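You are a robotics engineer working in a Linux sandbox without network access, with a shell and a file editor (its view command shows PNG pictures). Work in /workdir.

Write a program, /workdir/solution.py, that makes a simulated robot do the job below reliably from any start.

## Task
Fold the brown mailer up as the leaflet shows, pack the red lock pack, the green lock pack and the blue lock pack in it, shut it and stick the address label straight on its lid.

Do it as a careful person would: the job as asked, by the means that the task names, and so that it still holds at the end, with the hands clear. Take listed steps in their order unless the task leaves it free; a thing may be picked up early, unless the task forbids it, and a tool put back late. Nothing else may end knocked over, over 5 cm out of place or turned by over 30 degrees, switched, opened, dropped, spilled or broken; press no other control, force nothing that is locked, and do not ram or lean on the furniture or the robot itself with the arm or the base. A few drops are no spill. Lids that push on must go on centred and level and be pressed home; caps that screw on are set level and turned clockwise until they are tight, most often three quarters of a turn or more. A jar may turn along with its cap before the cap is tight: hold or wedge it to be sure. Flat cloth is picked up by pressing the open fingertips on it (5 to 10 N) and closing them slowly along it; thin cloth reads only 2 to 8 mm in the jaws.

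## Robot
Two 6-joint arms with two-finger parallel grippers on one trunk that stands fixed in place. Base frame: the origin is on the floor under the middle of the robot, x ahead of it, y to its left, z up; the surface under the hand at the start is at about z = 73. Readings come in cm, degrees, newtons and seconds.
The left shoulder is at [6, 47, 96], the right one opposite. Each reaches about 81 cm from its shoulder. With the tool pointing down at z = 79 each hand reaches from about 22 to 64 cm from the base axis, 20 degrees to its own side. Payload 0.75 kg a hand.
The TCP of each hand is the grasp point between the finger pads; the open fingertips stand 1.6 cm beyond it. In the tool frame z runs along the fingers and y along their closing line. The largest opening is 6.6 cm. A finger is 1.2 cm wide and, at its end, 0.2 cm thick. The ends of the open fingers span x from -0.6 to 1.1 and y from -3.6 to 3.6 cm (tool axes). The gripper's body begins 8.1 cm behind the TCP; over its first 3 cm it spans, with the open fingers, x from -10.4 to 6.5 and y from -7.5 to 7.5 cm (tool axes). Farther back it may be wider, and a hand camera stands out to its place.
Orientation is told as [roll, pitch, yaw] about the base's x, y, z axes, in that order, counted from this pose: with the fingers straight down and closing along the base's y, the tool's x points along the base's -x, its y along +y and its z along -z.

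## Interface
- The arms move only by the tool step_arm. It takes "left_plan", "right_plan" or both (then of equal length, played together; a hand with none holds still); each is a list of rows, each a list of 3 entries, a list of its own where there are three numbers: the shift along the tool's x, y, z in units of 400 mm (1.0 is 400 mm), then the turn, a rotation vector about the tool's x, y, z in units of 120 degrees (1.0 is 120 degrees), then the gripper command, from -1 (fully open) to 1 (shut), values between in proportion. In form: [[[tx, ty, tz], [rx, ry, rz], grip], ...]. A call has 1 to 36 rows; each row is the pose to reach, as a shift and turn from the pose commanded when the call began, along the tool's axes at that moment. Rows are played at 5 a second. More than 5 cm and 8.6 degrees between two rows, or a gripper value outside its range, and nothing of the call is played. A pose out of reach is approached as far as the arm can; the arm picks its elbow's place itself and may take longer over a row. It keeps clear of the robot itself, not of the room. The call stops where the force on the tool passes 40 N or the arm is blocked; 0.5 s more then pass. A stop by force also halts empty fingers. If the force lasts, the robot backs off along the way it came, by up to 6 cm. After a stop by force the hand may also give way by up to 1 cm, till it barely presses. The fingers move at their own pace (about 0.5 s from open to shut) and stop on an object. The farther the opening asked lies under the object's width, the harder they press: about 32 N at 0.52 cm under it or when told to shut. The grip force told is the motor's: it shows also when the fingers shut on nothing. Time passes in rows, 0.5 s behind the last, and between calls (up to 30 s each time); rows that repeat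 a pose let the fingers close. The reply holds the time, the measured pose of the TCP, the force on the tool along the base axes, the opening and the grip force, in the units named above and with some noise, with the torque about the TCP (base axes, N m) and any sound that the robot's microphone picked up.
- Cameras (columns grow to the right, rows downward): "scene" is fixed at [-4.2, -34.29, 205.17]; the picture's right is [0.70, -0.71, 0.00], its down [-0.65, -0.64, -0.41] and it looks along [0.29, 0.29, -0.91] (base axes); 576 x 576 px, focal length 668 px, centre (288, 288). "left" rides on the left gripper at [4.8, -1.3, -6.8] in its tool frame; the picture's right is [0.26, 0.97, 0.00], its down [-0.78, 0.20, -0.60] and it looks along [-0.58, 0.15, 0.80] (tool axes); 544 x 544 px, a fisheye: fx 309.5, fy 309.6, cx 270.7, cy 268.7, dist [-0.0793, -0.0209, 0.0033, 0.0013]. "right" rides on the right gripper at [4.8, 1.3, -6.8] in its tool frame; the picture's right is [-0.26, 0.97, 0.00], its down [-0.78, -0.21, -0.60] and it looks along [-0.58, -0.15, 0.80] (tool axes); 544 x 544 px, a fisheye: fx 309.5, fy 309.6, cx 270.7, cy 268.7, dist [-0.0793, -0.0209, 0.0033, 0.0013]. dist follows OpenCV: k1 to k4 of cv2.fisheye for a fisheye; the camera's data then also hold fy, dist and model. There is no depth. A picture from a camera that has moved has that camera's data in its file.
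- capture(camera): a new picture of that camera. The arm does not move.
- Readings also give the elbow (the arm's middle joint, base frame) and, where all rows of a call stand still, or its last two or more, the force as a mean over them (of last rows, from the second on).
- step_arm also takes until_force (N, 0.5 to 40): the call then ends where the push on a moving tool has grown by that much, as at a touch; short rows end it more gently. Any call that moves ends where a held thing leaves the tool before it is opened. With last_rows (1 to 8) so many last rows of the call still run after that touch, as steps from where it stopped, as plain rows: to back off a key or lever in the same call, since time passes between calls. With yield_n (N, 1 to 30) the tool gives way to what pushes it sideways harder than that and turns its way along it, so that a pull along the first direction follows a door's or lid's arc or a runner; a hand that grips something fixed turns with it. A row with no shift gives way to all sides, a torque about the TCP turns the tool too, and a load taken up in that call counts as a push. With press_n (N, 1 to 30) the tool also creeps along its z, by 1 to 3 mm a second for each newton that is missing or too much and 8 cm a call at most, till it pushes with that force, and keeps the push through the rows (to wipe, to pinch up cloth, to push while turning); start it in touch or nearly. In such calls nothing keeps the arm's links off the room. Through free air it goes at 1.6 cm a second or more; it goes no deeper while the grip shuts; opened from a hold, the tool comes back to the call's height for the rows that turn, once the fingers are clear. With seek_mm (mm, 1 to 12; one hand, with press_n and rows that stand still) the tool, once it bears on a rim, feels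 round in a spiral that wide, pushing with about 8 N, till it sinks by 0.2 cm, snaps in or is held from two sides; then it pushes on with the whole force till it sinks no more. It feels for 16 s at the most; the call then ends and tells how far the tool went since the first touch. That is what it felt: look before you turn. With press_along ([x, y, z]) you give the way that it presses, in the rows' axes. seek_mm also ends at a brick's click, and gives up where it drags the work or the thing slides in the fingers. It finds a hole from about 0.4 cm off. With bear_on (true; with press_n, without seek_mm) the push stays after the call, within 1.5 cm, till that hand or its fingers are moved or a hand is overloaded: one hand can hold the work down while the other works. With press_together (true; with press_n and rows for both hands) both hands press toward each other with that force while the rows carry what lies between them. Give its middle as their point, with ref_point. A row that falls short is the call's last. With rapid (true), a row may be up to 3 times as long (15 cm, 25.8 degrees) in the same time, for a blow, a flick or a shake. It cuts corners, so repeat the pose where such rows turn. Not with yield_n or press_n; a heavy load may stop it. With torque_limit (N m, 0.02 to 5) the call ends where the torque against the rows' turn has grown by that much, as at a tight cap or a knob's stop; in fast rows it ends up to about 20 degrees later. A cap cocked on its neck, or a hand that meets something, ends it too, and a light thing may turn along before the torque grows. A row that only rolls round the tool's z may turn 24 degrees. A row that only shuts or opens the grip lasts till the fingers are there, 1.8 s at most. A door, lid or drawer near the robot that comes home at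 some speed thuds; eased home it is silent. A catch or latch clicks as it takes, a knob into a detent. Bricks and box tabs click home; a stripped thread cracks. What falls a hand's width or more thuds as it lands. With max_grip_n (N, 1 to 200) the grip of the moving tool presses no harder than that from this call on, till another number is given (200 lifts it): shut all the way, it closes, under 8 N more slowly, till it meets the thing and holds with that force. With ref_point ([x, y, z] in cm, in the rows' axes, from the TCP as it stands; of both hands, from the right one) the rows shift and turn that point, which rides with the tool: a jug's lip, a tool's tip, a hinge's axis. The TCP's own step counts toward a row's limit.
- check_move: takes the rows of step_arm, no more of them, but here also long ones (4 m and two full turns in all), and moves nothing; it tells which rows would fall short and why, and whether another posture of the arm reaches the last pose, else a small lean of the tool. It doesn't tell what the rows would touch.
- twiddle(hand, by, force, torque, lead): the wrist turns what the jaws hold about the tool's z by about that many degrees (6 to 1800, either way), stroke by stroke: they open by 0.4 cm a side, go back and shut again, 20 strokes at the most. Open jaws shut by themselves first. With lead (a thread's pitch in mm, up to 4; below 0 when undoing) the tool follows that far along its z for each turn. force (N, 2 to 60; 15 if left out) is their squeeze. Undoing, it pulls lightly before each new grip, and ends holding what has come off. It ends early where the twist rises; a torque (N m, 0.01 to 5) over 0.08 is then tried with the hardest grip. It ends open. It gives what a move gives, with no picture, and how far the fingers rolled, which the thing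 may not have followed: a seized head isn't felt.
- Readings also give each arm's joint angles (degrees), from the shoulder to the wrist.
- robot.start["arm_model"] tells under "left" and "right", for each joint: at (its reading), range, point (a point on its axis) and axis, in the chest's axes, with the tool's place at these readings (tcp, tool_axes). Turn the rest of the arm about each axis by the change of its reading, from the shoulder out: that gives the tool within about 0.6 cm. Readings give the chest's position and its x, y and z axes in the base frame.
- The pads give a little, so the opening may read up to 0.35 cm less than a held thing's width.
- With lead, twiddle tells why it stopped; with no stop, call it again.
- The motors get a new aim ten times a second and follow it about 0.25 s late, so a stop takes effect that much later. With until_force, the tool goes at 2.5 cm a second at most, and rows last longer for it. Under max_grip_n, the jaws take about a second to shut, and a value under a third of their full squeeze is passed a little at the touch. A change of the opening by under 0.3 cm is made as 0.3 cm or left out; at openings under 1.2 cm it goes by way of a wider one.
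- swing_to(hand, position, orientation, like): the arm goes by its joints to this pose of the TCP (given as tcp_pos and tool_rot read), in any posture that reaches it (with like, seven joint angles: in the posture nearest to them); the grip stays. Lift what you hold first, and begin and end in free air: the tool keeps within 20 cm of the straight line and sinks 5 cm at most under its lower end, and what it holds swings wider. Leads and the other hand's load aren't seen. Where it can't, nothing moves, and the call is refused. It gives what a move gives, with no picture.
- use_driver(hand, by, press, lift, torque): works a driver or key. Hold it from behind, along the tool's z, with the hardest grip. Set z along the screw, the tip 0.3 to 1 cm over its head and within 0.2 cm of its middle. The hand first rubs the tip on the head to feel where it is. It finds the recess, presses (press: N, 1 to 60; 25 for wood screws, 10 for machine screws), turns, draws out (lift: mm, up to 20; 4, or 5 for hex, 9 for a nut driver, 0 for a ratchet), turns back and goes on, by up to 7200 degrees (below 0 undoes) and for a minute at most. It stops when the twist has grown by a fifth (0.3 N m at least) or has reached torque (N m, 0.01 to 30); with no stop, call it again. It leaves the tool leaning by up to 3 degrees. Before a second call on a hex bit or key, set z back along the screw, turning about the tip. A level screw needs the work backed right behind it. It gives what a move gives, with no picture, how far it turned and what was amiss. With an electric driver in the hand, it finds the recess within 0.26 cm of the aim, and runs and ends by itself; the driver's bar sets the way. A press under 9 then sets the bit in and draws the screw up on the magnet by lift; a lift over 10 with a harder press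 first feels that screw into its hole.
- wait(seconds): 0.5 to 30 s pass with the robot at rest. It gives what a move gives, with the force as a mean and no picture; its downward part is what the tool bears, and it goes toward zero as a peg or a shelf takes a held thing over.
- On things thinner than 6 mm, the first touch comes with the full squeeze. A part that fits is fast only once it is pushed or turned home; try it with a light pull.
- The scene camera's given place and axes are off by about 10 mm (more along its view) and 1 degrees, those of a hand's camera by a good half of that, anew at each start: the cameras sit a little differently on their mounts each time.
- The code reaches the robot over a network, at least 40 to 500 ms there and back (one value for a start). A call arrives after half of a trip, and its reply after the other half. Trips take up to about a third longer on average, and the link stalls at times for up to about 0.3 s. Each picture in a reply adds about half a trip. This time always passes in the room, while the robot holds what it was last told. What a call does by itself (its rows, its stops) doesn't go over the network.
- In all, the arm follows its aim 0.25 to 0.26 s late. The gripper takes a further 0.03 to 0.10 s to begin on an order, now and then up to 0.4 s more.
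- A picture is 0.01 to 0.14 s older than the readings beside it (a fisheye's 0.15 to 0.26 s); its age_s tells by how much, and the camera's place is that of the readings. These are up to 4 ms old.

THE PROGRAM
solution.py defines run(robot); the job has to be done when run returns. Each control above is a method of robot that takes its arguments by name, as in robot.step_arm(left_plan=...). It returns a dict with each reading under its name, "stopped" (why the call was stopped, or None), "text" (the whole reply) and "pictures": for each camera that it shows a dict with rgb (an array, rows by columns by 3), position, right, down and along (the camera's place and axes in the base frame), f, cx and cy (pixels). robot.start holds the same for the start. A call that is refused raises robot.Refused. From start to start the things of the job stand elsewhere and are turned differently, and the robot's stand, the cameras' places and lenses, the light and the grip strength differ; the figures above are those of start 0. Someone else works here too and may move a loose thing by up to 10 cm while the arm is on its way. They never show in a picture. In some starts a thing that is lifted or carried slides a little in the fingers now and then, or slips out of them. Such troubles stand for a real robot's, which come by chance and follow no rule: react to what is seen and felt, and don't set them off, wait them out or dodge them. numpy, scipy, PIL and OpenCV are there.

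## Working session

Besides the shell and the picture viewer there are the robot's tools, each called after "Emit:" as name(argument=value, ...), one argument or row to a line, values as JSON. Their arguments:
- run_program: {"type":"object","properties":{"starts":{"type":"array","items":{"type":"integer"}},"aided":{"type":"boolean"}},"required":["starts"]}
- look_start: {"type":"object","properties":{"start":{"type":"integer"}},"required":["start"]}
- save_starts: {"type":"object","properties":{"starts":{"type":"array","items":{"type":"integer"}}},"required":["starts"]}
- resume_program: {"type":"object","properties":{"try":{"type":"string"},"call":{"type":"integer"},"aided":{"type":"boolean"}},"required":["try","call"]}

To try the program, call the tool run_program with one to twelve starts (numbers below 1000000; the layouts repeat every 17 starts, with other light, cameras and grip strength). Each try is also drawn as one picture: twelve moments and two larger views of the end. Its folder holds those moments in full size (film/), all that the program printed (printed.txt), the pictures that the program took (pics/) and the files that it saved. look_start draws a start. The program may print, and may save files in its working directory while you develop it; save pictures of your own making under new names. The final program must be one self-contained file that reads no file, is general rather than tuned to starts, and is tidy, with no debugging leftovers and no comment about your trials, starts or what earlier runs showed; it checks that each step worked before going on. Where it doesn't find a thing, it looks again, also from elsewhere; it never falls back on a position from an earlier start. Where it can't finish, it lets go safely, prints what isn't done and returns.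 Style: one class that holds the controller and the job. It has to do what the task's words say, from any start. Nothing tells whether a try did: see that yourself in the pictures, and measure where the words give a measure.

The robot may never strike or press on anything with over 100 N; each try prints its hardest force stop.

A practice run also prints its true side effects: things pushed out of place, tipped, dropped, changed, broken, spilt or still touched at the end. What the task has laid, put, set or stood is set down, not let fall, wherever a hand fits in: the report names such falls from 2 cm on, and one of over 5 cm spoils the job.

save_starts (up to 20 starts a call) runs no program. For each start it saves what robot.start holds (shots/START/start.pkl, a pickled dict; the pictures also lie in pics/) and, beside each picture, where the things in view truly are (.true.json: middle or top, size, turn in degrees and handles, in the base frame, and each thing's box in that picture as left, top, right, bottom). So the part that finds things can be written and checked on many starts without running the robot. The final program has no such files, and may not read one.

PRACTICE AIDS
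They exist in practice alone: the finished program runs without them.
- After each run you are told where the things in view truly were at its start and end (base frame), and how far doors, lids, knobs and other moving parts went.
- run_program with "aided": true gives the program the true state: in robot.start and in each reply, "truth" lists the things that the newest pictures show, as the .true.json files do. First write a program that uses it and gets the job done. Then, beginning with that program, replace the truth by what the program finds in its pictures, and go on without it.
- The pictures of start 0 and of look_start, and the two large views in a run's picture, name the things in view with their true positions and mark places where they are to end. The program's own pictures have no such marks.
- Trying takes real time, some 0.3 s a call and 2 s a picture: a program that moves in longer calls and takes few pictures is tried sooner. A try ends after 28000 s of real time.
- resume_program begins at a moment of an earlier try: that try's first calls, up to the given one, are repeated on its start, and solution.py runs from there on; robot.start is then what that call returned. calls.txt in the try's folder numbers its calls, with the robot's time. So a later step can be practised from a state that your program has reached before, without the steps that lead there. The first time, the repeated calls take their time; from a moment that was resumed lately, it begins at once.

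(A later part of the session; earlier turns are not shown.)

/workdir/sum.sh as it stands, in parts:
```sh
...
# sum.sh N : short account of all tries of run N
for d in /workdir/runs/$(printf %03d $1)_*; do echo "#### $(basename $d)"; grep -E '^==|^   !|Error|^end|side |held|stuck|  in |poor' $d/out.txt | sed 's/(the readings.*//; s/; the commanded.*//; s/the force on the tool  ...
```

```bash
cd /workdir && ls runs/097_start43 runs/097_start43/pics | head -30; cat lib/view.py; python3 lib/view.py 97_43 "[37,38,41,42]" 2 544
```

```text
runs/097_start43:
calls.txt
film
film.png
log.pkl
marks.pkl
out.txt
pics
printed.txt
solution.py
trace.pkl

runs/097_start43/pics:
000_left.json
000_left.png
000_right.json
000_right.png
000_scene.json
000_scene.png
002_left.json
002_left.png
003_right.json
003_right.png
006_left.json
006_left.png
007_right.json
007_right.png
009_left.json
009_left.png
010_right.json
import pickle,sys,glob,numpy as np,cv2
from PIL import Image, ImageDraw
def rundir(n=None):
    if n and "_" in str(n): return "/workdir/runs/%03d_start%s"%(int(n.split("_")[0]),n.split("_")[1])
    return sorted(glob.glob('/workdir/runs/*'))[-1] if n is None else glob.glob(f'/workdir/runs/{int(n):03d}_*')[0]
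def log(n=None): return pickle.load(open(rundir(n)+'/log.pkl','rb'))
def sheet(ims,cols=4,size=None,names=None,out='/workdir/tmp/a.png'):
    size=size or 1600//cols
    t=[]
    for i,im in enumerate(ims):
        sc=size/max(im.shape[:2])
        a=cv2.resize(np.ascontiguousarray(im),None,fx=sc,fy=sc,interpolation=cv2.INTER_AREA if sc<1 else cv2.INTER_CUBIC)
        c=np.zeros((size if im.shape[0]>=im.shape[1] else a.shape[0],size,3),np.uint8); c[:min(size,a.shape[0]),:min(size,a.shape[1])]=a[:size,:size]
        cv2.putText(c,str(names[i] if names else i),(3,14),0,0.5,(255,255,0),1); t.append(c)
    H=max(x.shape[0] for x in t); t=[np.pad(x,((0,H-x.shape[0]),(0,0),(0,0))) for x in t]
    while len(t)%cols: t.append(np.zeros_like(t[0]))
    Image.fromarray(np.vstack([np.hstack(t[i:i+cols]) for i in range(0,len(t),cols)])).save(out)
def up(e,gamma=1):
    im=e['pic']['rgb']; im=im if e['cam']=='scene' else im[::-1,::-1]
    return im if gamma==1 else (255*(im/255.)**gamma).astype(np.uint8)
if __name__=='__main__':
    a=sys.argv[1:]
    L=log(None if not a or a[0]=='-' else a[0])
    idx=eval(a[1]) if len(a)>1 else range(len(L))
    cols=int(a[2]) if len(a)>2 else 4
    size=int(a[3]) if len(a)>3 else None
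    sheet([up(L[i],0.75) for i in idx],cols,size,names=[f"{i} {L[i]['cam']} {L[i]['tag']}" for i in idx])
def overlay(j,v,box=None,fold=None,gamma=0.75):
    """The picture with the model's visible edges."""
    P=j.panel_poses(j.box if box is None else box,fold or j.fold); im=(255*(v['rgb']/255.)**gamma).astype(np.uint8); m=j.match_edges(v,P,3)
    _,_,px,_,free=j.contour(v,P)
    for p,f,g in zip(px,free,m['found']): cv2.circle(im,tuple(int(x) for x in p.round()),1,((0,255,0) if f else (0,255,255)) if g else ((255,0,0) if f else (255,0,255)),-1)
    return im[::-1,::-1]
```

View /workdir/tmp/a.png

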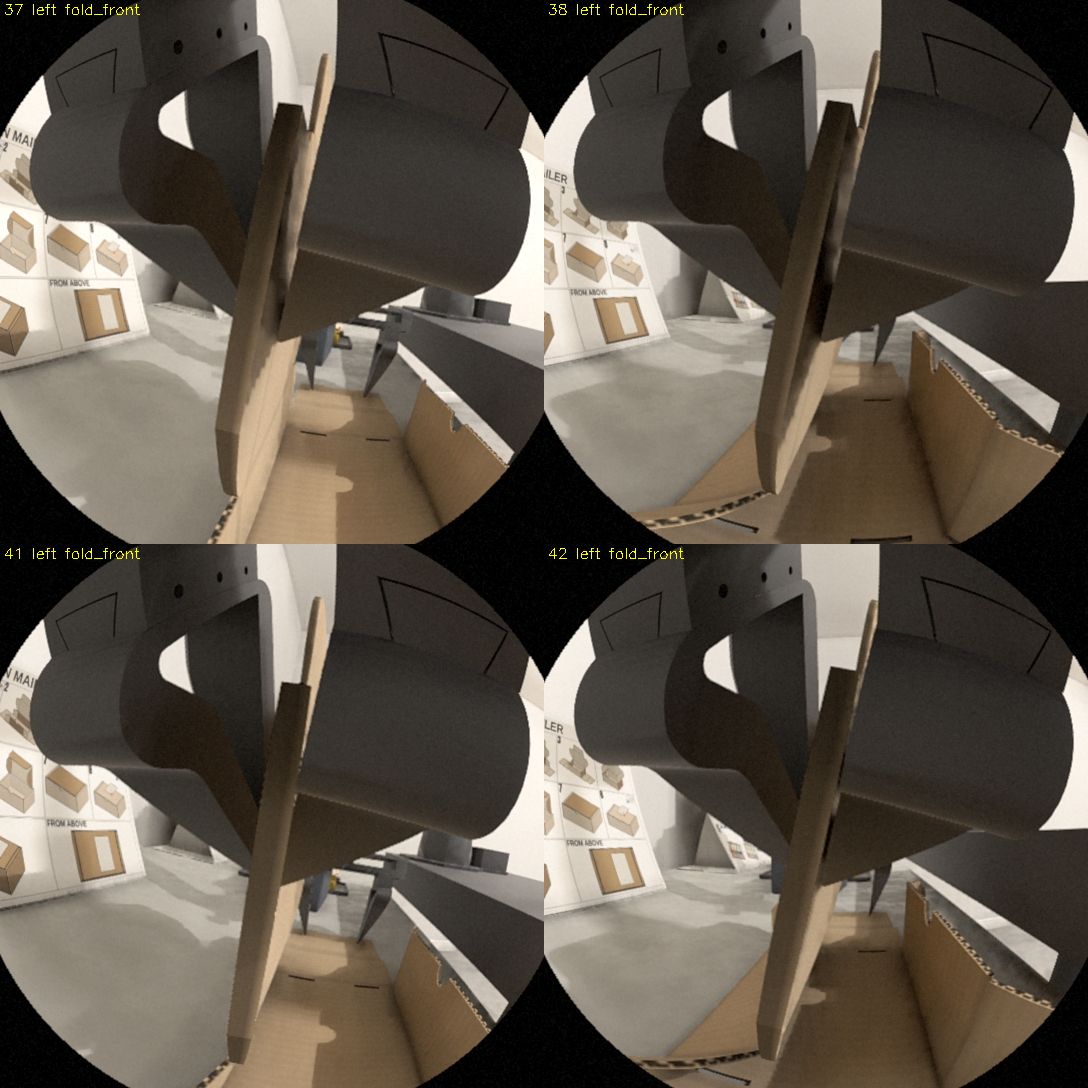

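```bash
cd /workdir && ls; ls -a . | head -30; for r in runs/09[345]_*; do echo "## $r"; sed -n '/== fold_front @/,/== fold_back @/p' $r/out.txt | grep -v edges | cut -c1-200 | grep -v "clamp" | sed 's/(the readings.*//' ; done | head -150
```

```text
__pycache__
exp
final.py
lib
mk.sh
o.sh
pics
runs
shots
solution.py
src
start0
states
sum.sh
tmp
.
..
__pycache__
exp
final.py
lib
mk.sh
o.sh
pics
runs
shots
solution.py
src
start0
states
sum.sh
tmp
## runs/093_start1
## runs/094_start18
## runs/094_start20
== fold_front @176 t=396.9 11:28
  look44 [37.4  1. ] -0.7 err [-0.1 -0.2  1.3] good 698/804
   l tip [ 5.85  7.53 11.75] miss [ 0.38  0.51 -0.68] F [-2.  4.  2.] w 0.21
  pic45 : Lwing 6, lid 5, Rfront ear -23, back 86 | box 37.2 1.3 73.1 -1.0 tilt 0
   bear 10 0.59 [-3.6, 9.4, 26.6]
   bear 14.7 0.14 [-3.2, 6.6, 28.4]
   bear 15.8 -0.15 [-7.1, 6.6, 26.0]
   bear 14.7 -0.18 [-4.4, 1.9, 16.9]
   bear 13.2 -0.14 [-4.2, 3.1, 11.4]
  pic46 : Lwing 4, lid -49, Lback ear -34, Lfront ear -23, Rback ear -34 | box 37.4 1.3 73.1 -1.0 tilt 0
  look48 [37.4  1.1] -0.1 err [ 0.  -0.2  0.9] good 701/816 back 84/None lid -22/None Lback ear -17/-17 Rback ear -18/-17 Lwing 12/13 front 89/None
   l tip [ 5.5   7.11 12.34] miss [ 0.03  0.1  -0.1 ] F [-6.  4.  4.] w 0.45
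  pic49 : Lwing 10, lid -18, Lback ear -17, Rback ear -17, Rfront ear -23, back 101 | box 37.4 1.2 73.2 -1.0 tilt 0
   bear 10 1.27 [-5.9, 10.5, 30.9]
   bear 20.2 0.52 [-7.8, 8.1, 33.1]
   bear 23.0 -0.08 [-3.1, 2.6, 29.4]
   bear 23.0 -0.12 [-3.2, 2.5, 29.6]
   bear 23.0 -0.15 [-3.5, 3.2, 30.9]
  pic50 : Lwing 4, Lback ear -79, lid -60, Lfront ear -23, front 90 | box 37.5 1.2 73.1 -1.0 tilt 0
  look52 [37.5  1.1] -0.0 err [-0.  -0.1  1. ] good 710/808 back 94/None lid -29/-29 Lback ear -45/-45 Rback ear -46/-45 Lwing 12/13 front 90/None
== fold_back @235 t=548.6 11:32
## runs/094_start24
## runs/094_start27
== fold_front @160 t=401.1 11:28
  look42 [37.4 -1.7] -0.6 err [-0.4 -0.2 -0.6] good 622/721
   l tip [ 5.95  7.22 12.64] miss [0.47 0.21 0.19] F [-5.  3.  1.] w 0.34
  pic43 : Lwing 7, Router 1, lid 4, Rback ear -1, Rfront ear -15, back 85 | box 37.3 -1.5 73.5 1.0 tilt 2
   !178 [451.7] stopped in row 4 (left hand): the force on the tool passed its limit at 47 N 
   bear 10 3.08 [-1.3, 1.4, 0.1]
   !180 [455.8] stopped in row 8 (left hand): the force on the tool passed its limit at 47 N 
   bear 23.0 1.28 [-1.7, 2.8, 4.9]
   bear 23.0 0.55 [-7.5, 9.9, 33.5]
   bear 23.0 0.23 [-5.2, 7.7, 31.0]
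   bear 23.0 -0.03 [-4.2, 6.0, 28.5]
  pic44 : Lwing 3, Lback ear -79, Lfront ear -15, lid -61, front 88 | box 37.7 -1.6 73.1 0.0 tilt 0
  look46 [37.4 -1.8] -0.5 err [-0.4 -0.2 -0.5] good 672/799 back 94/None lid -29/-29 Lback ear -44/-45 Rback ear -45/-45 Lwing 11/12 front 88/None
== fold_back @194 t=497.7 11:30
## runs/094_start28
== fold_front @134 t=297.6 11:26
   l tip [ 5.88  7.29 12.36] miss [ 0.4   0.3  -0.08] F [-7.  4.  2.] w 0.22
  pic39 : Lwing 3, Router 1, lid 7, Rfront ear -32, back 84 | box 36.8 1.3 73.3 2.0 tilt 1
   bear 10 1.01 [-3.7, 10.1, 28.2]
   bear 18.1 0.5 [-4.6, 8.2, 30.9]
   bear 22.1 0.17 [-5.6, 8.2, 32.0]
   bear 23.0 -0.03 [-4.7, 5.8, 30.2]
   bear 23.0 -0.43 [-2.5, 2.8, 26.5]
  pic40 : Lwing 3, Lback ear -78, Lfront ear -32, lid -59, front 92 | box 37.3 1.3 73.1 1.0 tilt 0
  look42 [37.7  1.3] 1.2 err [0.4 0.  0.2] good 713/815 back 94/None lid -28/-28 Lback ear -45/-45 Rback ear -45/-45 Lwing 11/10 front 92/None
== fold_back @159 t=363.9 11:27
## runs/094_start30
== fold_front @132 t=320.8 11:26
   l tip [ 5.89  7.18 12.43] miss [ 0.41  0.18 -0.02] F [-5.  3.  1.] w 0.41
  pic35 : Lwing 7, Router 1, lid 5, Rback ear -1, Rfront ear -34, back 81 | box 36.9 1.9 73.5 3.0 tilt 2
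   !143 [353.8] stopped in row 5 (left hand): the force on the tool passed its limit at 40 N 
   bear 10 2.86 [0.6, 0.0, 0.5]
   bear 23.0 0.59 [-7.2, 7.1, 35.3]
   bear 23.0 0.19 [-5.2, 5.8, 32.8]
   bear 23.0 -0.03 [-5.8, 2.9, 29.3]
   bear 23.0 -0.26 [-4.6, 2.0, 26.9]
  pic36 : Lwing 1, Lback ear -77, lid -60, Lfront ear -34, front 93 | box 37.5 1.9 73.2 2.0 tilt 0
  look38 [37.3  1.5] 1.6 err [-0.2 -0.4 -0.4] good 686/810 back 92/None lid -28/-29 Lback ear -43/-44 Rback ear -43/-44 Lwing 8/9 front 93/None
== fold_back @158 t=395.8 11:28
## runs/095_start1
== fold_front @143 t=322.8 12:01
   l tip [ 5.91  7.18 12.38] miss [ 0.43  0.18 -0.07] F [-6.  4.  3.] w 0.22
  pic36 : Lwing 6, Router 2, lid 5, Rfront ear -32, back 87 | box 38.3 1.6 73.4 0.0 tilt 2
   !154 [352.7] stopped in row 6 (left hand): the force on the tool passed its limit at 41 N 
   bear 8 2.55 [-0.3, -1.1, 1.3]
   bear 12 0.56 [-9.1, 9.4, 28.0]
   bear 16 0.23 [-3.8, 6.5, 25.8]
   bear 17.8 -0.01 [-5.0, 5.8, 27.1]
   bear 17.8 -0.18 [-4.0, 5.2, 25.4]
   bear 16.4 -0.21 [-1.9, 3.5, 13.6]
   bear 14.7 -0.17 [-5.4, 6.0, 10.3]
  pic37 : Lwing 4, lid -50, Lback ear -35, Lfront ear -32, Rback ear -35 | box 38.2 1.5 73.1 1.0 tilt 0
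  look39 [38.1  1.5] 0.8 err [-0.  -0.  -0.2] good 728/816 back 84/None lid -22/None Lback ear -18/-18 Rback ear -19/-18 Lwing 10/11 front 92/None
   l tip [ 5.43  6.92 12.41] miss [-0.04 -0.07 -0.04] F [-6.  4.  4.] w 0.43
  pic40 : Lwing 10, lid -20, Lback ear -18, Rback ear -18, Rfront ear -32, back 104 | box 38.3 1.7 73.1 1.0 tilt 0
   bear 8 1.34 [-6.3, 11.5, 30.8]
   bear 12 0.96 [-6.5, 8.0, 27.4]
   bear 16 0.26 [-1.2, 1.8, 24.5]
   bear 18.1 0.12 [-4.9, 3.8, 26.3]
   bear 19.1 0.1 [-3.7, 1.7, 27.7]
   bear 19.1 0.08 [-3.8, 2.8, 28.2]
   bear 19.1 0.07 [-4.4, 2.6, 28.5]
  pic41 : Lwing 4, lid -61, Lback ear -79, Lfront ear -32, front 92 | box 38.3 1.7 73.1 1.0 tilt 0
  look43 [38.3  1.8] 1.3 err [-0.   0.1  0.3] good 715/822 back 94/None lid -28/-29 Lback ear -45/-45 Rback ear -45/-45 Lwing 11/11 front 92/None
== fold_back @197 t=462.8 12:04
## runs/095_start11
## runs/095_start14
== fold_front @126 t=308.1 12:01
   ?134 {'l leaflet': 0.5}
   l tip [ 5.93  7.67 11.73] miss [ 0.48  0.64 -0.7 ] F [-3.  3.  4.] w 0.23
  pic34 : Lwing 3, lid 5, Rfront ear -26, back 85 | box 37.6 1.2 73.2 -1.0 tilt 0
   bear 8 0.66 [-4.3, 8.6, 27.1]
   bear 12 0.3 [-2.8, 6.4, 26.5]
   bear 14.4 0.04 [-4.1, 6.2, 27.9]
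   bear 14.4 -0.11 [-3.8, 4.2, 25.3]
   bear 14.4 -0.33 [-2.9, 3.3, 22.7]
   bear 11.8 -0.41 [-2.8, 3.2, 10.3]
   bear 8.6 -0.35 [-5.3, 4.9, 7.2]
  pic35 : Lback ear -41, lid -52, Lfront ear -26, Rback ear -41 | box 37.7 1.2 73.1 -2.0 tilt 0
  look37 [38.   1.5] -1.4 err [0.2 0.3 0.6] good 695/841 back 85/None lid -24/None Lback ear -23/-23 Rback ear -23/-23 Lwing 7/8 front 91/None
   l tip [ 5.48  7.05 12.31] miss [ 0.01  0.05 -0.13] F [-6.  4.  4.] w 0.46
  pic38 : Rinner 1, Lwing 8, Rtop -1, lid -21, Lback ear -23, Rback ear -23, Rfront ear -26, back 103 | box 37.8 1.2 73.2 -2.0 tilt 0
   bear 8 1.17 [-4.6, 8.3, 27.0]
   bear 12 0.67 [-1.0, 3.2, 23.7]
   bear 16 0.14 [0.3, 0.8, 21.9]
   bear 17.1 0.06 [1.3, 0.7, 22.0]
   bear 17.1 0.03 [-0.2, -0.5, 22.4]
   bear 17.1 0.02 [0.0, 1.1, 23.6]
   bear 17.1 0.02 [-0.4, 0.3, 23.9]
  pic39 : Lwing 4, Lback ear -79, Lfront ear -26, lid -60, front 91 | box 37.9 1.2 73.1 -2.0 tilt 0
  look41 [38.2  1.6] -1.5 err [0.3 0.4 0.5] good 703/831 back 94/None lid -27/-28 Lback ear -44/-45 Rback ear -45/-45 Lwing 6/8 front 91/None
== fold_back @183 t=454.5 12:05
## runs/095_start15
## runs/095_start19
== fold_front @125 t=284.5 12:00
   ?131 {'l leaflet': 0.2}
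   l tip [ 5.82  7.34 12.4 ] miss [ 0.35  0.31 -0.04] F [-6.  4.  2.] w 0.22
  pic32 : Lwing 7, Router 1, lid 5, Rfront ear -26, back 86 | box 36.8 1.2 73.3 -2.0 tilt 1
   bear 8 1.06 [-6.3, 11.9, 24.2]
   bear 12 0.7 [-4.9, 9.9, 26.0]
   bear 16 0.39 [-6.9, 9.2, 28.7]
   bear 19.1 0.16 [-5.5, 8.4, 30.0]
   bear 20.4 -0.06 [-4.2, 7.1, 27.7]
   bear 20.4 -0.52 [-1.9, 3.9, 23.0]
   bear 16.3 -0.6 [-4.0, 3.2, 5.8]
  pic33 : Lwing 5, Lback ear -61, lid -57, Lfront ear -26, Rback ear -61 | box 37.3 1.2 73.2 -3.0 tilt 0
  look35 [37.3  1.1] -2.5 err [-0.  -0.1  0.5] good 701/846 back 89/None lid -27/-26 Lback ear -34/-34 Rback ear -35/-34 Lwing 12/13 front 91/None
== fold_back @152 t=353.8 12:02
## runs/095_start22
== fold_front @139 t=306.2 12:00
   l tip [ 5.9   7.37 12.49] miss [0.42 0.35 0.04] F [-4.  2.  2.] w 0.23
  pic35 : Lwing 7, Router 1, lid 5, Rfront ear -35, back 86 | box 37.7 1.3 73.3 0.0 tilt 1
   bear 8 0.53 [-3.7, 5.0, 18.4]
   bear 12 0.24 [-3.2, 2.8, 20.3]
   bear 13.9 0.02 [-4.5, 2.8, 19.7]
   bear 13.9 -0.1 [-3.5, 1.5, 17.6]
   bear 13.9 -0.18 [-3.0, 1.5, 17.2]
   bear 12.4 -0.17 [-1.8, 2.0, 11.0]
   bear 11.0 -0.04 [-2.6, 2.1, 4.4]
  pic36 : Lwing 4, lid -42, Lback ear -19, Rback ear -19, Lfront ear -35 | box 37.6 1.3 73.2 0.0 tilt 0
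  look38 [37.3  1.2] -0.0 err [ 0.  -0.1 -1. ] good 592/703 back 81/None lid -18/None Lback ear -10/-10 Rback ear -10/-10 Lwing 10/12 front 93/None
   l tip [ 5.78  6.96 12.57] miss [ 0.3  -0.04  0.12] F [-6.  4.  3.] w 0.46
  pic39 : Lwing 11, lid -15, Rback ear -10, Lback ear -10, Rfront ear -35, back 99 | box 37.3 1.3 73.2 0.0 tilt 0
   bear 8 0.96 [-3.3, 4.2, 22.3]
```

```bash
cd /workdir && cat mk.sh; cat exp/all.py; sed -n 1,200p lib/dev.py; cat sum.sh
```

```text
#!/bin/bash
# mk.sh exp.py : build a practice solution from src/ and an experiment script
cd /workdir; cat src/[0-8]*.py > lib/job.py
if [ -n "$1" ]; then { cat lib/job.py; echo; echo "import sys; sys.path.insert(0,'/workdir/lib')"; echo "from dev import launch, say, short"; cat exp/common.py "$1"; echo "UNTIL=$(( $(date +%s) + ${2:-50}*60 ))"; echo "def run(robot): launch(MailerJob,globals(),robot,script)"; } > solution.py; python3 -m py_compile solution.py; fi
def script(j):
    steps=[f for v in j.steps().values() for f in v]; names=[f.__name__ for f in steps]
    try:
        for f in steps[names.index(j.stage)+1 if j.stage in names else 0:]:
            f(); j.mark(f.__name__)
            if f.__name__==STOP: break
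    except Failed as e:
        say('FailedError',e); j.peek('scene','left','right'); j.withdraw()
    j.peek('scene','left','right')
STOP=None
"""Practice harness: logging, truth, resuming."""
import pickle, glob, copy, builtins, time, traceback, numpy as np
from scipy.spatial.transform import Rotation
np.set_printoptions(precision=2,suppress=True,linewidth=200)
def say(*a):
    with open('out.txt','a') as f: builtins.print(*a,file=f)
SKIP=('at','watch','wanted','truth','trace','robot','now','panel_map','rim_panel','rim_point','rim_along','rings','log','marks')
SHORT={'front wall':'front','back wall':'back','tuck flap':'tuck','lid wing':'wing','outer wall':'outer','wall top':'top','inner wall':'inner'}
def short(n):
    n=n.replace('brown mailer ','')
    for k,v in SHORT.items(): n=n.replace(k,v)
    return n
class Proxy:
    def __init__(s,r): s.r=r; s.start=r.start; s.Refused=r.Refused; s.calls=0; s.last=None; s.job=None
    def __getattr__(s,k):
        f=getattr(s.r,k)
        def g(**kw):
            if time.time()>s.until: raise TimeoutError('real time is up')
            o=f(**kw); s.calls+=1; s.last=o
            if 'clock' in o: s.reading=o
            for t in o.get('truth') or []: s.job.truth[short(t['name'])]=t
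            if k!='capture':
                extra=[l[:170] for l in o['text'].split('\n') if l.strip() and not l.startswith(('clock','left_','right_','chest','left joints','right joints','stops so'))]
                if extra and k!='check_move': say(f'   !{s.calls} [{o.get("clock")}]',*extra)
            return o
        return g
def harness(Job,G):
    class Dev(Job):
        def __init__(s,robot):
            p=Proxy(robot); p.job=s; s.truth={}; s.log=[]; s.trace=[]; s.marks=[]; s.stage=None; s.verbose=False; s.wanted=[]; s.watch=None
            if robot.start.get('clock',0)>0:
                s.robot=p; s.now=robot.start; s.prepare_blank(); key=s.key(); best=None
                for f in sorted(glob.glob('/workdir/runs/*/marks.pkl')):
                    for k,calls,st in pickle.load(open(f,'rb')):
                        d=np.abs(k-key).max()
                        if best is None or d<=best[0]+1e-9: best=(d,calls,st,f)
                s.swing=np.eye(4); s.clicks=0; s.force={h:np.zeros(3) for h in G['SIDE']}; s.bend={h:np.zeros(6) for h in G['SIDE']}; s.__dict__.update(best[2]); p.calls=best[1]; say('resumed',round(best[0],2),best[3][14:-10],s.stage)
            else: super().__init__(p)
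            for t in robot.start.get('truth') or []: s.truth[short(t['name'])]=t
        def play(s,rows,*a,**kw):
            if s.verbose:
                cmd={}
                for h in rows[0]:
                    q=s.joints(h); cmd[h]=[]
                    for r in rows: q=s.solve(h,r[h][0],q); cmd[h].append(q)
            ok=super().play(rows,*a,**kw)
            s.check(rows)
            if s.watch: s.watch()
            if s.verbose: s.trace.append(dict(ok=ok,cmd=cmd,q={h:s.joints(h) for h in cmd},aim=dict(s.aim),sag=dict(s.sag),slack=dict(s.slack),F={h:s.now[h+'_contact_force']+s.now[h+'_torque'] for h in cmd}))
            return ok
        def lead(s,hand,pose,force):
            c=super().lead(hand,pose,force); s.wanted.append((hand,pose,G['apart'](s.aimed(hand),pose))); return c
        def check(s,rows):
            worst={}; n=len(rows[0])
            for i,(h,p,(d,a)) in enumerate(s.wanted):
                if h not in rows[0]: continue
                w=rows[min(i//n,len(rows)-1)][h][1]; B=s.hand_blocks(w); P=G['carry'](p,np.concatenate(B)); body=P[np.concatenate(B)[:,2]<0]
                for k,v in (('reach',d+a/5-0.15),('table',73.5-body[:,2].min()),('platform',np.minimum(19.5-P[:,0],85.2-P[:,2]).max()),('leaflet',np.minimum(P[:,0]-60.5-0.3*(P[:,2]-73),20-P[:,1]).max())):
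                    if v>0: worst[h[0]+' '+k]=round(float(max(v,worst.get(h[0]+' '+k,0))),1)
            if worst: say(f'   ?{s.robot.calls}',worst)
            s.wanted=[]
        def key(s): return np.r_[s.now['clock'],s.now['left_tcp_pos'],s.now['right_tcp_pos'],s.now['left_tool_rot'],s.now['right_tool_rot']]
        def mark(s,name):
            if 'clock' not in (s.robot.last or {'clock':0}): s.now=s.robot.wait(seconds=0.5)
            s.stage=name; say(f'== {name} @{s.robot.calls} t={s.now["clock"]} {time.strftime("%H:%M")}')
            s.marks.append((s.key(),s.robot.calls,copy.deepcopy({k:v for k,v in s.__dict__.items() if k not in SKIP})))
            pickle.dump(s.marks,open('marks.pkl','wb'))
        def picture(s,hand,tag=''):
            o=s.robot.capture(camera=hand); shot=o['pictures'][hand]
            s.log.append(dict(known={k:v['now'] for k,v in s.truth.items() if 'now' in v},cam=hand,tag=tag or s.stage,pic=shot,truth=o.get('truth'),now={k:v for k,v in s.now.items() if k not in('pictures','truth','arm_model','text')},
                state=copy.deepcopy({k:v for k,v in s.__dict__.items() if k not in SKIP})))
            return s.develop(hand,shot) if hand!='scene' else None
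        def peek(s,*cams,tag=''):
            fresh={}
            for c in cams:
                s.picture(c,tag); fresh.update({short(t['name']):t for t in s.log[-1]['truth'] or []})
            b=s.truth.get('brown mailer') or dict(centre=[],yaw=-90,tilt='')
            say(f'  pic{len(s.log)-1} {tag}:',', '.join(f"{k.replace('right ','R').replace('left ','L')} {t['now']:.0f}" for k,t in fresh.items() if 'now' in t and (abs(t['now'])>0.5)),'| box',*b['centre'],b['yaw']+90,'tilt',b['tilt'])
        def look(s,loose=None,views=None):
            n=len(s.log)-len(views or []); super().look(loose,views); b=s.truth.get('brown mailer'); T={}
            for x in s.log[n:]: T.update({short(t['name']):t.get('now') for t in x['truth'] or []})
            err=np.r_[s.box[:2,3]-b['centre'][:2],G['heading'](s.box)-b['yaw']-90].round(1) if b and 'brown mailer' in T else ''
            say(f'  look{len(s.log)-1}',s.box[:2,3].round(1),round(G['heading'](s.box),1),'err',err,*[f"{k.replace('right ','R').replace('left ','L')} {s.fold[k]:.0f}/{T.get(k) if T.get(k) is None else round(T[k])}" for k in loose or {}])
        def true_box(s):
            b=s.truth['brown mailer']; s.box=G['on_table'](*b['centre'][:2],b['yaw']+90)
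        def where(s,h,finger=0,tag=''):
            d=s.tool(h)[:3,3]-s.aimed(h)[:3,3]
            say(f'  {tag} {h[0]} tip',s.tip_at(h,finger).round(2),'miss',d.round(2),'F',np.round(s.now[h+'_contact_force']),'w',s.now[h+'_width'])
        def finish(s):
            pickle.dump(s.log,open('log.pkl','wb')); pickle.dump(s.trace,open('trace.pkl','wb')); say(f'end @{s.robot.calls} t={s.now["clock"]}')
    return Dev
def launch(Job,G,robot,script):
    j=harness(Job,G)(robot); j.robot.until=G['UNTIL']
    try: script(j)
    except Exception: say(traceback.format_exc()[-1500:])
    finally: j.finish()
def offline(Job,e):
    """A job object in the state of a logged picture."""
    j=Job.__new__(Job); j.prepare_blank(); j.__dict__.update(copy.deepcopy(e['state'])); j.now=e['now']; return j
#!/bin/bash
# sum.sh N : short account of all tries of run N
for d in /workdir/runs/$(printf %03d $1)_*; do echo "#### $(basename $d)"; grep -E '^==|^   !|Error|^end|side |held|stuck|  in |poor' $d/out.txt | sed 's/(the readings.*//; s/; the commanded.*//; s/the force on the tool passed its limit//; s/approached as far as the arm can: //; s/np.float64//g; s/array//g' | cut -c1-150 | awk '/^==/{printf "%s@%s ",$2,substr($3,2); last=$4" "$5; nl=1; next}{if(nl)print last; nl=0; print}'; done
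```

```bash
cd /workdir && for r in runs/097_*; do echo "## $r"; sed -n '/== raise_lid @/,/== fold_front @/p' $r/out.txt | grep -E "^   front|pic" | cut -c1-200 | tail -4; done
```

```text
## runs/097_start34
## runs/097_start35
   front 146 9.4 [-11.1, -12.3, 9.9]
   front 155 3.7 [-12.9, -15.4, 16.3]
   front 159 -0.3 [-12.4, -12.4, 16.0]
  pic33 : front 152, back 32, Rfront ear -48, Lfront ear -48, Ltop 1 | box 37.8 1.2 73.1 -5.0 tilt 0
## runs/097_start37
   front 146 9.9 [-9.7, -9.8, 8.5]
   front 156 4.0 [-12.8, -13.8, 16.0]
   front 160 -0.5 [-13.1, -13.8, 17.3]
  pic35 : front 152, back 32, Rfront ear -47, Lfront ear -47 | box 37.1 1.6 73.1 -1.0 tilt 0
## runs/097_start40
   front 146 10.6 [-10.2, -10.4, 8.1]
   front 157 3.4 [-13.6, -15.9, 16.1]
   front 160 -0.6 [-14.1, -15.9, 17.1]
  pic34 : front 153, back 31, Rfront ear -52, Lfront ear -52, Ltop 1 | box 37.6 0.5 73.1 -4.0 tilt 0
## runs/097_start41
   front 146 9.8 [-10.8, -10.7, 9.8]
   front 156 3.4 [-13.8, -15.0, 16.4]
   front 159 -0.5 [-12.1, -13.4, 15.3]
  pic35 : front 152, back 32, Rfront ear -50, Lfront ear -50 | box 37.1 1.5 73.1 -3.0 tilt 0
## runs/097_start42
   front 146 10.5 [-9.4, -8.9, 7.0]
   front 156 4.5 [-12.7, -11.8, 12.9]
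   front 161 0.6 [-12.9, -11.9, 15.2]
  pic40 : front 148, back 33, Rfront ear -32, Lfront ear -32 | box 39.7 1.9 73.1 -5.0 tilt 0
## runs/097_start43
   front 146 7.9 [-11.3, -12.7, 11.1]
   front 154 3.1 [-14.5, -16.7, 16.7]
   front 157 -0.3 [-13.6, -15.1, 15.9]
  pic32 : front 153, back 31, Rfront ear -52, Lfront ear -52, Ltop 1 | box 37.3 1.2 73.1 -1.0 tilt 0
## runs/097_start44
   front 146 10.4 [-11.6, -11.1, 8.3]
   front 156 3.7 [-13.0, -11.1, 14.8]
   front 160 -0.5 [-12.7, -13.1, 15.6]
  pic43 : front 152, back 34, Rfront ear -49, Lfront ear -49, Ltop 1 | box 41.2 -1.0 73.1 -6.0 tilt 0
## runs/097_start45
   front 146 11.6 [-10.4, -11.8, 10.1]
   front 158 4.5 [-14.4, -15.7, 19.3]
   front 162 -0.8 [-14.9, -17.3, 20.3]
  pic31 : front 158, back 31, Rfront ear -70, Lfront ear -70, Ltop 1 | box 36.9 1.2 73.1 -3.0 tilt 0
## runs/097_start47
   front 146 11.0 [-9.5, -8.4, 9.2]
   front 157 5.0 [-12.3, -12.8, 16.8]
   front 162 0.8 [-13.2, -13.8, 19.8]
  pic35 : front 155, back 31, Rfront ear -60, Lfront ear -60, Ltop 1 | box 37.5 1.4 73.1 -2.0 tilt 0
## runs/097_start48
   front 146 9.4 [-9.9, -9.8, 9.1]
   front 155 3.7 [-14.1, -15.2, 15.9]
   front 159 -0.2 [-12.2, -12.4, 16.1]
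  pic34 : front 152, back 31, Rfront ear -48, Lfront ear -48 | box 37.7 1.0 73.1 -3.0 tilt 0
## runs/097_start49
   front 146 9.3 [-12.1, -13.2, 11.7]
   front 155 3.8 [-14.1, -16.5, 18.1]
   front 159 -0.4 [-14.0, -15.7, 17.0]
  pic39 : front 156, back 32, Rfront ear -63, Lfront ear -63, Ltop 1 | box 38.4 -0.6 73.1 -4.0 tilt 0
```

```bash
cd /workdir && cat src/40_packs.py; cat runs/097_start34/out.txt | cut -c1-220
```

```text
    # ------------------------------------------------------------------ handling the packs

    def pack_grasp(self, pack, yaw, pitch, height=0.0, width=OPEN):
        return self.tip('left', [0, 0, 0.7 + height], [0, pitch, yaw], width, place=pack)

    def choose_grasp(self, pack, goals):
        """The grasp (yaw, pitch) and the first of the goals that the left hand reaches with it."""
        def cost(place, yaw, pitch):
            pose = self.pack_grasp(place, yaw, pitch)[0]
            x, y, z = carry(pose, np.concatenate(self.hand_blocks(OPEN))).T
            leaflet = np.minimum(x - 60 - 0.3 * (z - TABLE), min(27, place[1, 3]) - y).max()
            along, across, ahead = carry(inverse(lid), np.stack([x, y, z], 1)).T
            behind = np.min([along - 12, 30 - along, 14 - np.abs(across), 0.5 - ahead], 0).max()
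            return self.strain('left', pose) + 0.3 * max(0, leaflet) + 0.3 * max(0, behind)

        lid = self.panel_poses(self.box, self.fold)[NAMES.index('lid')]
        grasps = [(yaw, pitch) for pitch in (0, 12, -12, 25, -25, 35, -35) for yaw in (0, 180)]
        costs = {grasp: cost(pack, *grasp) + abs(grasp[1]) / 200 for grasp in grasps}
        options = []
        for goal in goals:
            for grasp in sorted(grasps, key=costs.get)[:6]:
                options.append((costs[grasp] + cost(goal, *grasp), grasp, goal))
                if options[-1][0] < 0.3:
                    return options[-1][1:]
        return min(options, key=lambda option: option[0])[1:]

    def draw_out(self, colour):
        """Slide a pack that the jaws cannot get at toward the middle of the arm's reach, under the shut fingertips."""
        def at(point, angles, force=(0, 0, 0)):
            return self.tip('left', point, angles, place=FLOOR, force=force)

        top = self.packs[colour][:3, 3] + (PACK[2] - TABLE) * UP
        way = np.array([np.sign(42 - top[0]), 0, 0])
        angles = min(([0, ahead, spin] for spin in (0, 90) for ahead in (-15, 15, -25, 25, -35, 35)),
                     key=lambda angles: round(self.strain('left', at(top, angles)[0]), 1))
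        self.move(left=[at(top + z * UP, angles) for z in (8, 1)])
        self.move(left=[at(top, angles), at(top, angles, -8 * UP), at(top + 6.5 * way, angles, 3 * way - 8 * UP)],
                  pace=1.0, touching=True)
        self.unhold('left', 8 * UP)
        self.find_packs([colour])

    def pick(self, colour, goals):
        """Take up a pack so that it can be set on one of the goals; gives the grasp and that goal."""
        for _ in range(6):
            grasp, goal = self.choose_grasp(self.packs[colour], goals)
            before = self.packs[colour]
            if self.strain('left', self.pack_grasp(before, *grasp)[0]) > 0.6:
                self.draw_out(colour)
                continue
            self.move(left=self.pack_grasp(before, *grasp, 8), pace=4.0, rest=2)
            sight = self.see_pack(self.picture('left'), colour)
            if sight is None:
                self.find_packs([colour])
                continue
            pack = sight[0] if sight[0][:3, 0] @ before[:3, 0] > 0 else sight[0] @ frame(turn([0, 0, 180]))
            self.packs[colour] = pack
            if np.max(np.divide(apart(pack, before), [1.9, 15])) > 1:
                continue
            self.go(left=self.pack_grasp(pack, *grasp, 2.2))
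            self.move(left=self.pack_grasp(pack, *grasp), pace=1.5)
            self.grip('left', 3.5)
            held = abs(self.now['left_width'] - PACK[1]) < 0.6
            if held and self.move(left=self.pack_grasp(pack, *grasp, 3, 3.5), touching=True):
                return grasp, goal
            self.grip('left', OPEN)
            self.rise('left', 6)
        raise Failed(f'the {colour} pack could not be picked up')

    def set_down(self, colour, grasp, goal, way=(), width=OPEN):
        """Carry the held pack by way of some places, lower it on its goal and let go; whether it was held till then."""
        def held():
            return self.now['left_width'] > PACK[1] - 0.6

        way = [self.pack_grasp(place, *grasp, 0, 3.5) for place in way] + [self.pack_grasp(goal, *grasp, 2.6, 3.5)]
        for _ in range(2):
            if self.go(left=way) or not held():
                break
            way = way[-1:]
        done = held()
        if done:
            self.move(left=self.pack_grasp(goal, *grasp, -0.1, 3.5), pace=1.0, touching=True)
            done, self.packs[colour] = held(), goal
        self.grip('left', width)
        self.rise('left', 7)
        return done

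    def find_packs(self, colours=COLOURS):
        """Look over the table with the left hand till these packs have been seen."""
        missing = list(colours)
        for point, angles in (([38, 20, 20], [0, 10, 0]), ([50, 18, 18], [0, 15, 0]), ([30, 24, 16], [0, 0, 0]),
                              ([44, 24, 20], [10, -3, 70]), ([36, 4, 24], [10, 10, 0])):
            self.move(left=self.tip('left', point, angles, OPEN, place=FLOOR), pace=4.0, rest=2)
            seen = self.see_packs([self.picture('left')], missing)
            missing = [colour for colour in missing if colour not in seen]
            if not missing:
                return
        raise Failed(f'the {missing[0]} pack was not found')

    def clearance(self, place, zones, colour):
        """The gap between a pack at this place and the zones, and that between its grasp and the other packs."""
        rim = carry(place, [[x, y, 0] for x in np.linspace(-3.6, 3.6, 5) for y in (-2.4, 0, 2.4)])
        wide = np.r_[rim, carry(place, [[x, y, 0] for x in (-1.2, 1.2) for y in (-4.0, 4.0)])]
        others = [carry(pack, corners(PACK + [0, 0.8, 0])) for name, pack in self.packs.items() if name != colour]
        return (min(outside(zone, rim).min() for zone in zones),
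                min(outside(other, wide).min() for other in others))

    def parking_spots(self, colour, zones):
        """Places for a pack outside the zones: from the table's far left corner on, or else on another pack."""
        places = (on_table(x, y, 0) for x in np.arange(55.8, 24, -2.0) for y in np.arange(self.leftmost, 0, -0.5))
        spots = list(islice((place for place in places if min(self.clearance(place, zones, colour)) > 0.1), 4))
        piles = [frame(None, PACK[2] * UP) @ pack for name, pack in self.packs.items()
                 if name != colour and self.clearance(pack, zones, name)[0] > -0.5 and self.covered(name) in (None, colour)]
        piles.sort(key=lambda pile: 10 * pile[2, 3] - pile[1, 3] + 5 * max(0, pile[0, 3] - 58))
        return [spot @ frame(turn([0, 0, yaw])) for spot in spots or piles[:1] for yaw in (0, 180)]

    def covered(self, colour):
        """The pack that lies on this one, if any."""
        gaps = {name: pack[:3, 3] - self.packs[colour][:3, 3] for name, pack in self.packs.items()}
        return next((name for name, gap in gaps.items() if gap[2] > 1 and np.hypot(*gap[:2]) < 5), None)

    def put_aside(self, colour, spots):
        if not spots:
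            raise Failed(f'there is no room to put the {colour} pack aside')
        if not self.set_down(colour, *self.pick(colour, spots)):
            self.find_packs([colour])

    def make_room(self, zones, later=()):
        """Carry the packs out of these zones, to places that the later zones spare too.

        Packs that lie badly on the far side, where they all go, are lined up first, and no pile is left higher than need be.
        """
        def crowds(colour, areas):
            return self.clearance(self.packs[colour], areas, colour)[0] < -0.5

        def free_ground(colour):
            return [spot[1, 3] for spot in self.parking_spots(colour, all_zones) if spot[2, 3] < TABLE + 1]

        def blocks(colour):
            x, y, _ = carry(self.packs[colour], corners(PACK)).min(0)
            return 42 < x < 58.5 and (crowds(colour, all_zones) or y + 3.6 < max(free_ground(colour), default=y))

        all_zones = [*zones, *later]
        for _ in range(8):
            urgent = [colour for colour in COLOURS
                      if crowds(colour, zones) or self.packs[colour][2, 3] > TABLE + 3 and free_ground(colour)]
            if not urgent:
                return
            colours = [colour for colour in COLOURS[::-1] if (colour in urgent or blocks(colour)) and not self.covered(colour)]
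            colour = max(colours or urgent, key=lambda name: max(44, self.packs[name][0, 3]))
            self.put_aside(colour, self.parking_spots(colour, all_zones))
        raise Failed('the packs could not be put aside')

    def work_zones(self):
        """What the blank and the hands sweep while it is folded."""
        return [np.array([[x, y] for x in xs for y in (-40, self.line + reach)])
                for xs, reach in (((10, 51.5), 24.5), ((22, 50.5), 33), ((10, 58), 9))]

    def pack_in(self, colour, point):
        """Carry a pack round the open lid and set it on this point in the box."""
        def beside(x, height):
            return self.box @ frame(turn([-15, 0, 0]), [x, 22, height]) @ frame(spot[:3, :3])

        for _ in range(4):
            box = self.box
            past = np.clip((inverse(box) @ self.packs[colour])[0, 3] - 6, 0, 19)
            self.move(left=[self.tip('left', [x, 23, 11], [15, -10, 0], OPEN) for x in (0, past)], pace=4.0)
            cover = self.covered(colour)
            if cover:
                self.put_aside(cover, self.parking_spots(cover, [carry(box, corners([37, 40, 0]))]))
            grasp, goal = self.pick(colour, [box @ frame(turn([0, 0, yaw]), point) for yaw in (0, 180)])
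            spot = inverse(box) @ goal
            self.look()
            self.box = box if self.near(box, 0.8, 2.5) else self.box
            goal = self.box @ spot
            way = [beside(past, 5), beside(0, 5), beside(0, 8.5), frame(None, (8.5 - point[2]) * UP) @ goal]
            if not self.set_down(colour, grasp, goal, way, 5.6):
                self.move(left=[self.shifted('left', 4 * UP), self.pack_grasp(way[-1], *grasp, 1)])
            self.play([{'left': (self.sent['left'], OPEN)}] * 2)
            sight = self.see_pack(self.picture('left'), colour, point[2])
            say('  in', None if sight is None else ((inverse(self.box) @ sight[0])[:3, 3], heading(inverse(self.box) @ sight[0])))
            self.move(left=[self.pack_grasp(place, *grasp, 1) for place in way[:1:-1]], pace=4.0)
            if sight and (np.abs(carry(inverse(self.box) @ sight[0], corners(PACK))[:, :2] - [1, 0]) < [5.4, 6.8]).all():
                self.packs[colour] = sight[0]
                return
            self.find_packs([colour])
        raise Failed(f'the {colour} pack could not be put in the box')
   calibrated [-1.4 -0.4 -0.1  0.6 -0.4  0.3 -0.1  0.1] [1.4 1.  1.6 0.2 1.1 0.5 0.7 0.9 1.  0.5] {'left': array([-0.27,  0.15, -0.56,  1.3 ,  0.42,  1.32]), 'right': array([-0.67, -0.16,  0.17,  2.47, -0.44, -0.93])} {'
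== survey @20 t=29.6 12:58
   ?30 {'l leaflet': 1.2}
   ?31 {'l leaflet': 1.5}
   edges 334 368
  look19 [25.5 -6.6] -8.6 err [-0.1 -0.   0.4]
   edges 352 366
  look21 [27.9  0.3] -0.2 err [-0.1  0.1 -0.2]
   !84 [146.9] stopped in row 3 (left hand): the force on the tool passed its limit at 40 N (the readings are from after the stop); the commanded pose is now the measured one
FailedError the green pack was not found
  pic34 :  | box 28.0 0.2 73.1 0.0 tilt 0
  pic37 :  | box 28.0 0.2 73.1 0.0 tilt 0
end @107 t=176.8
```

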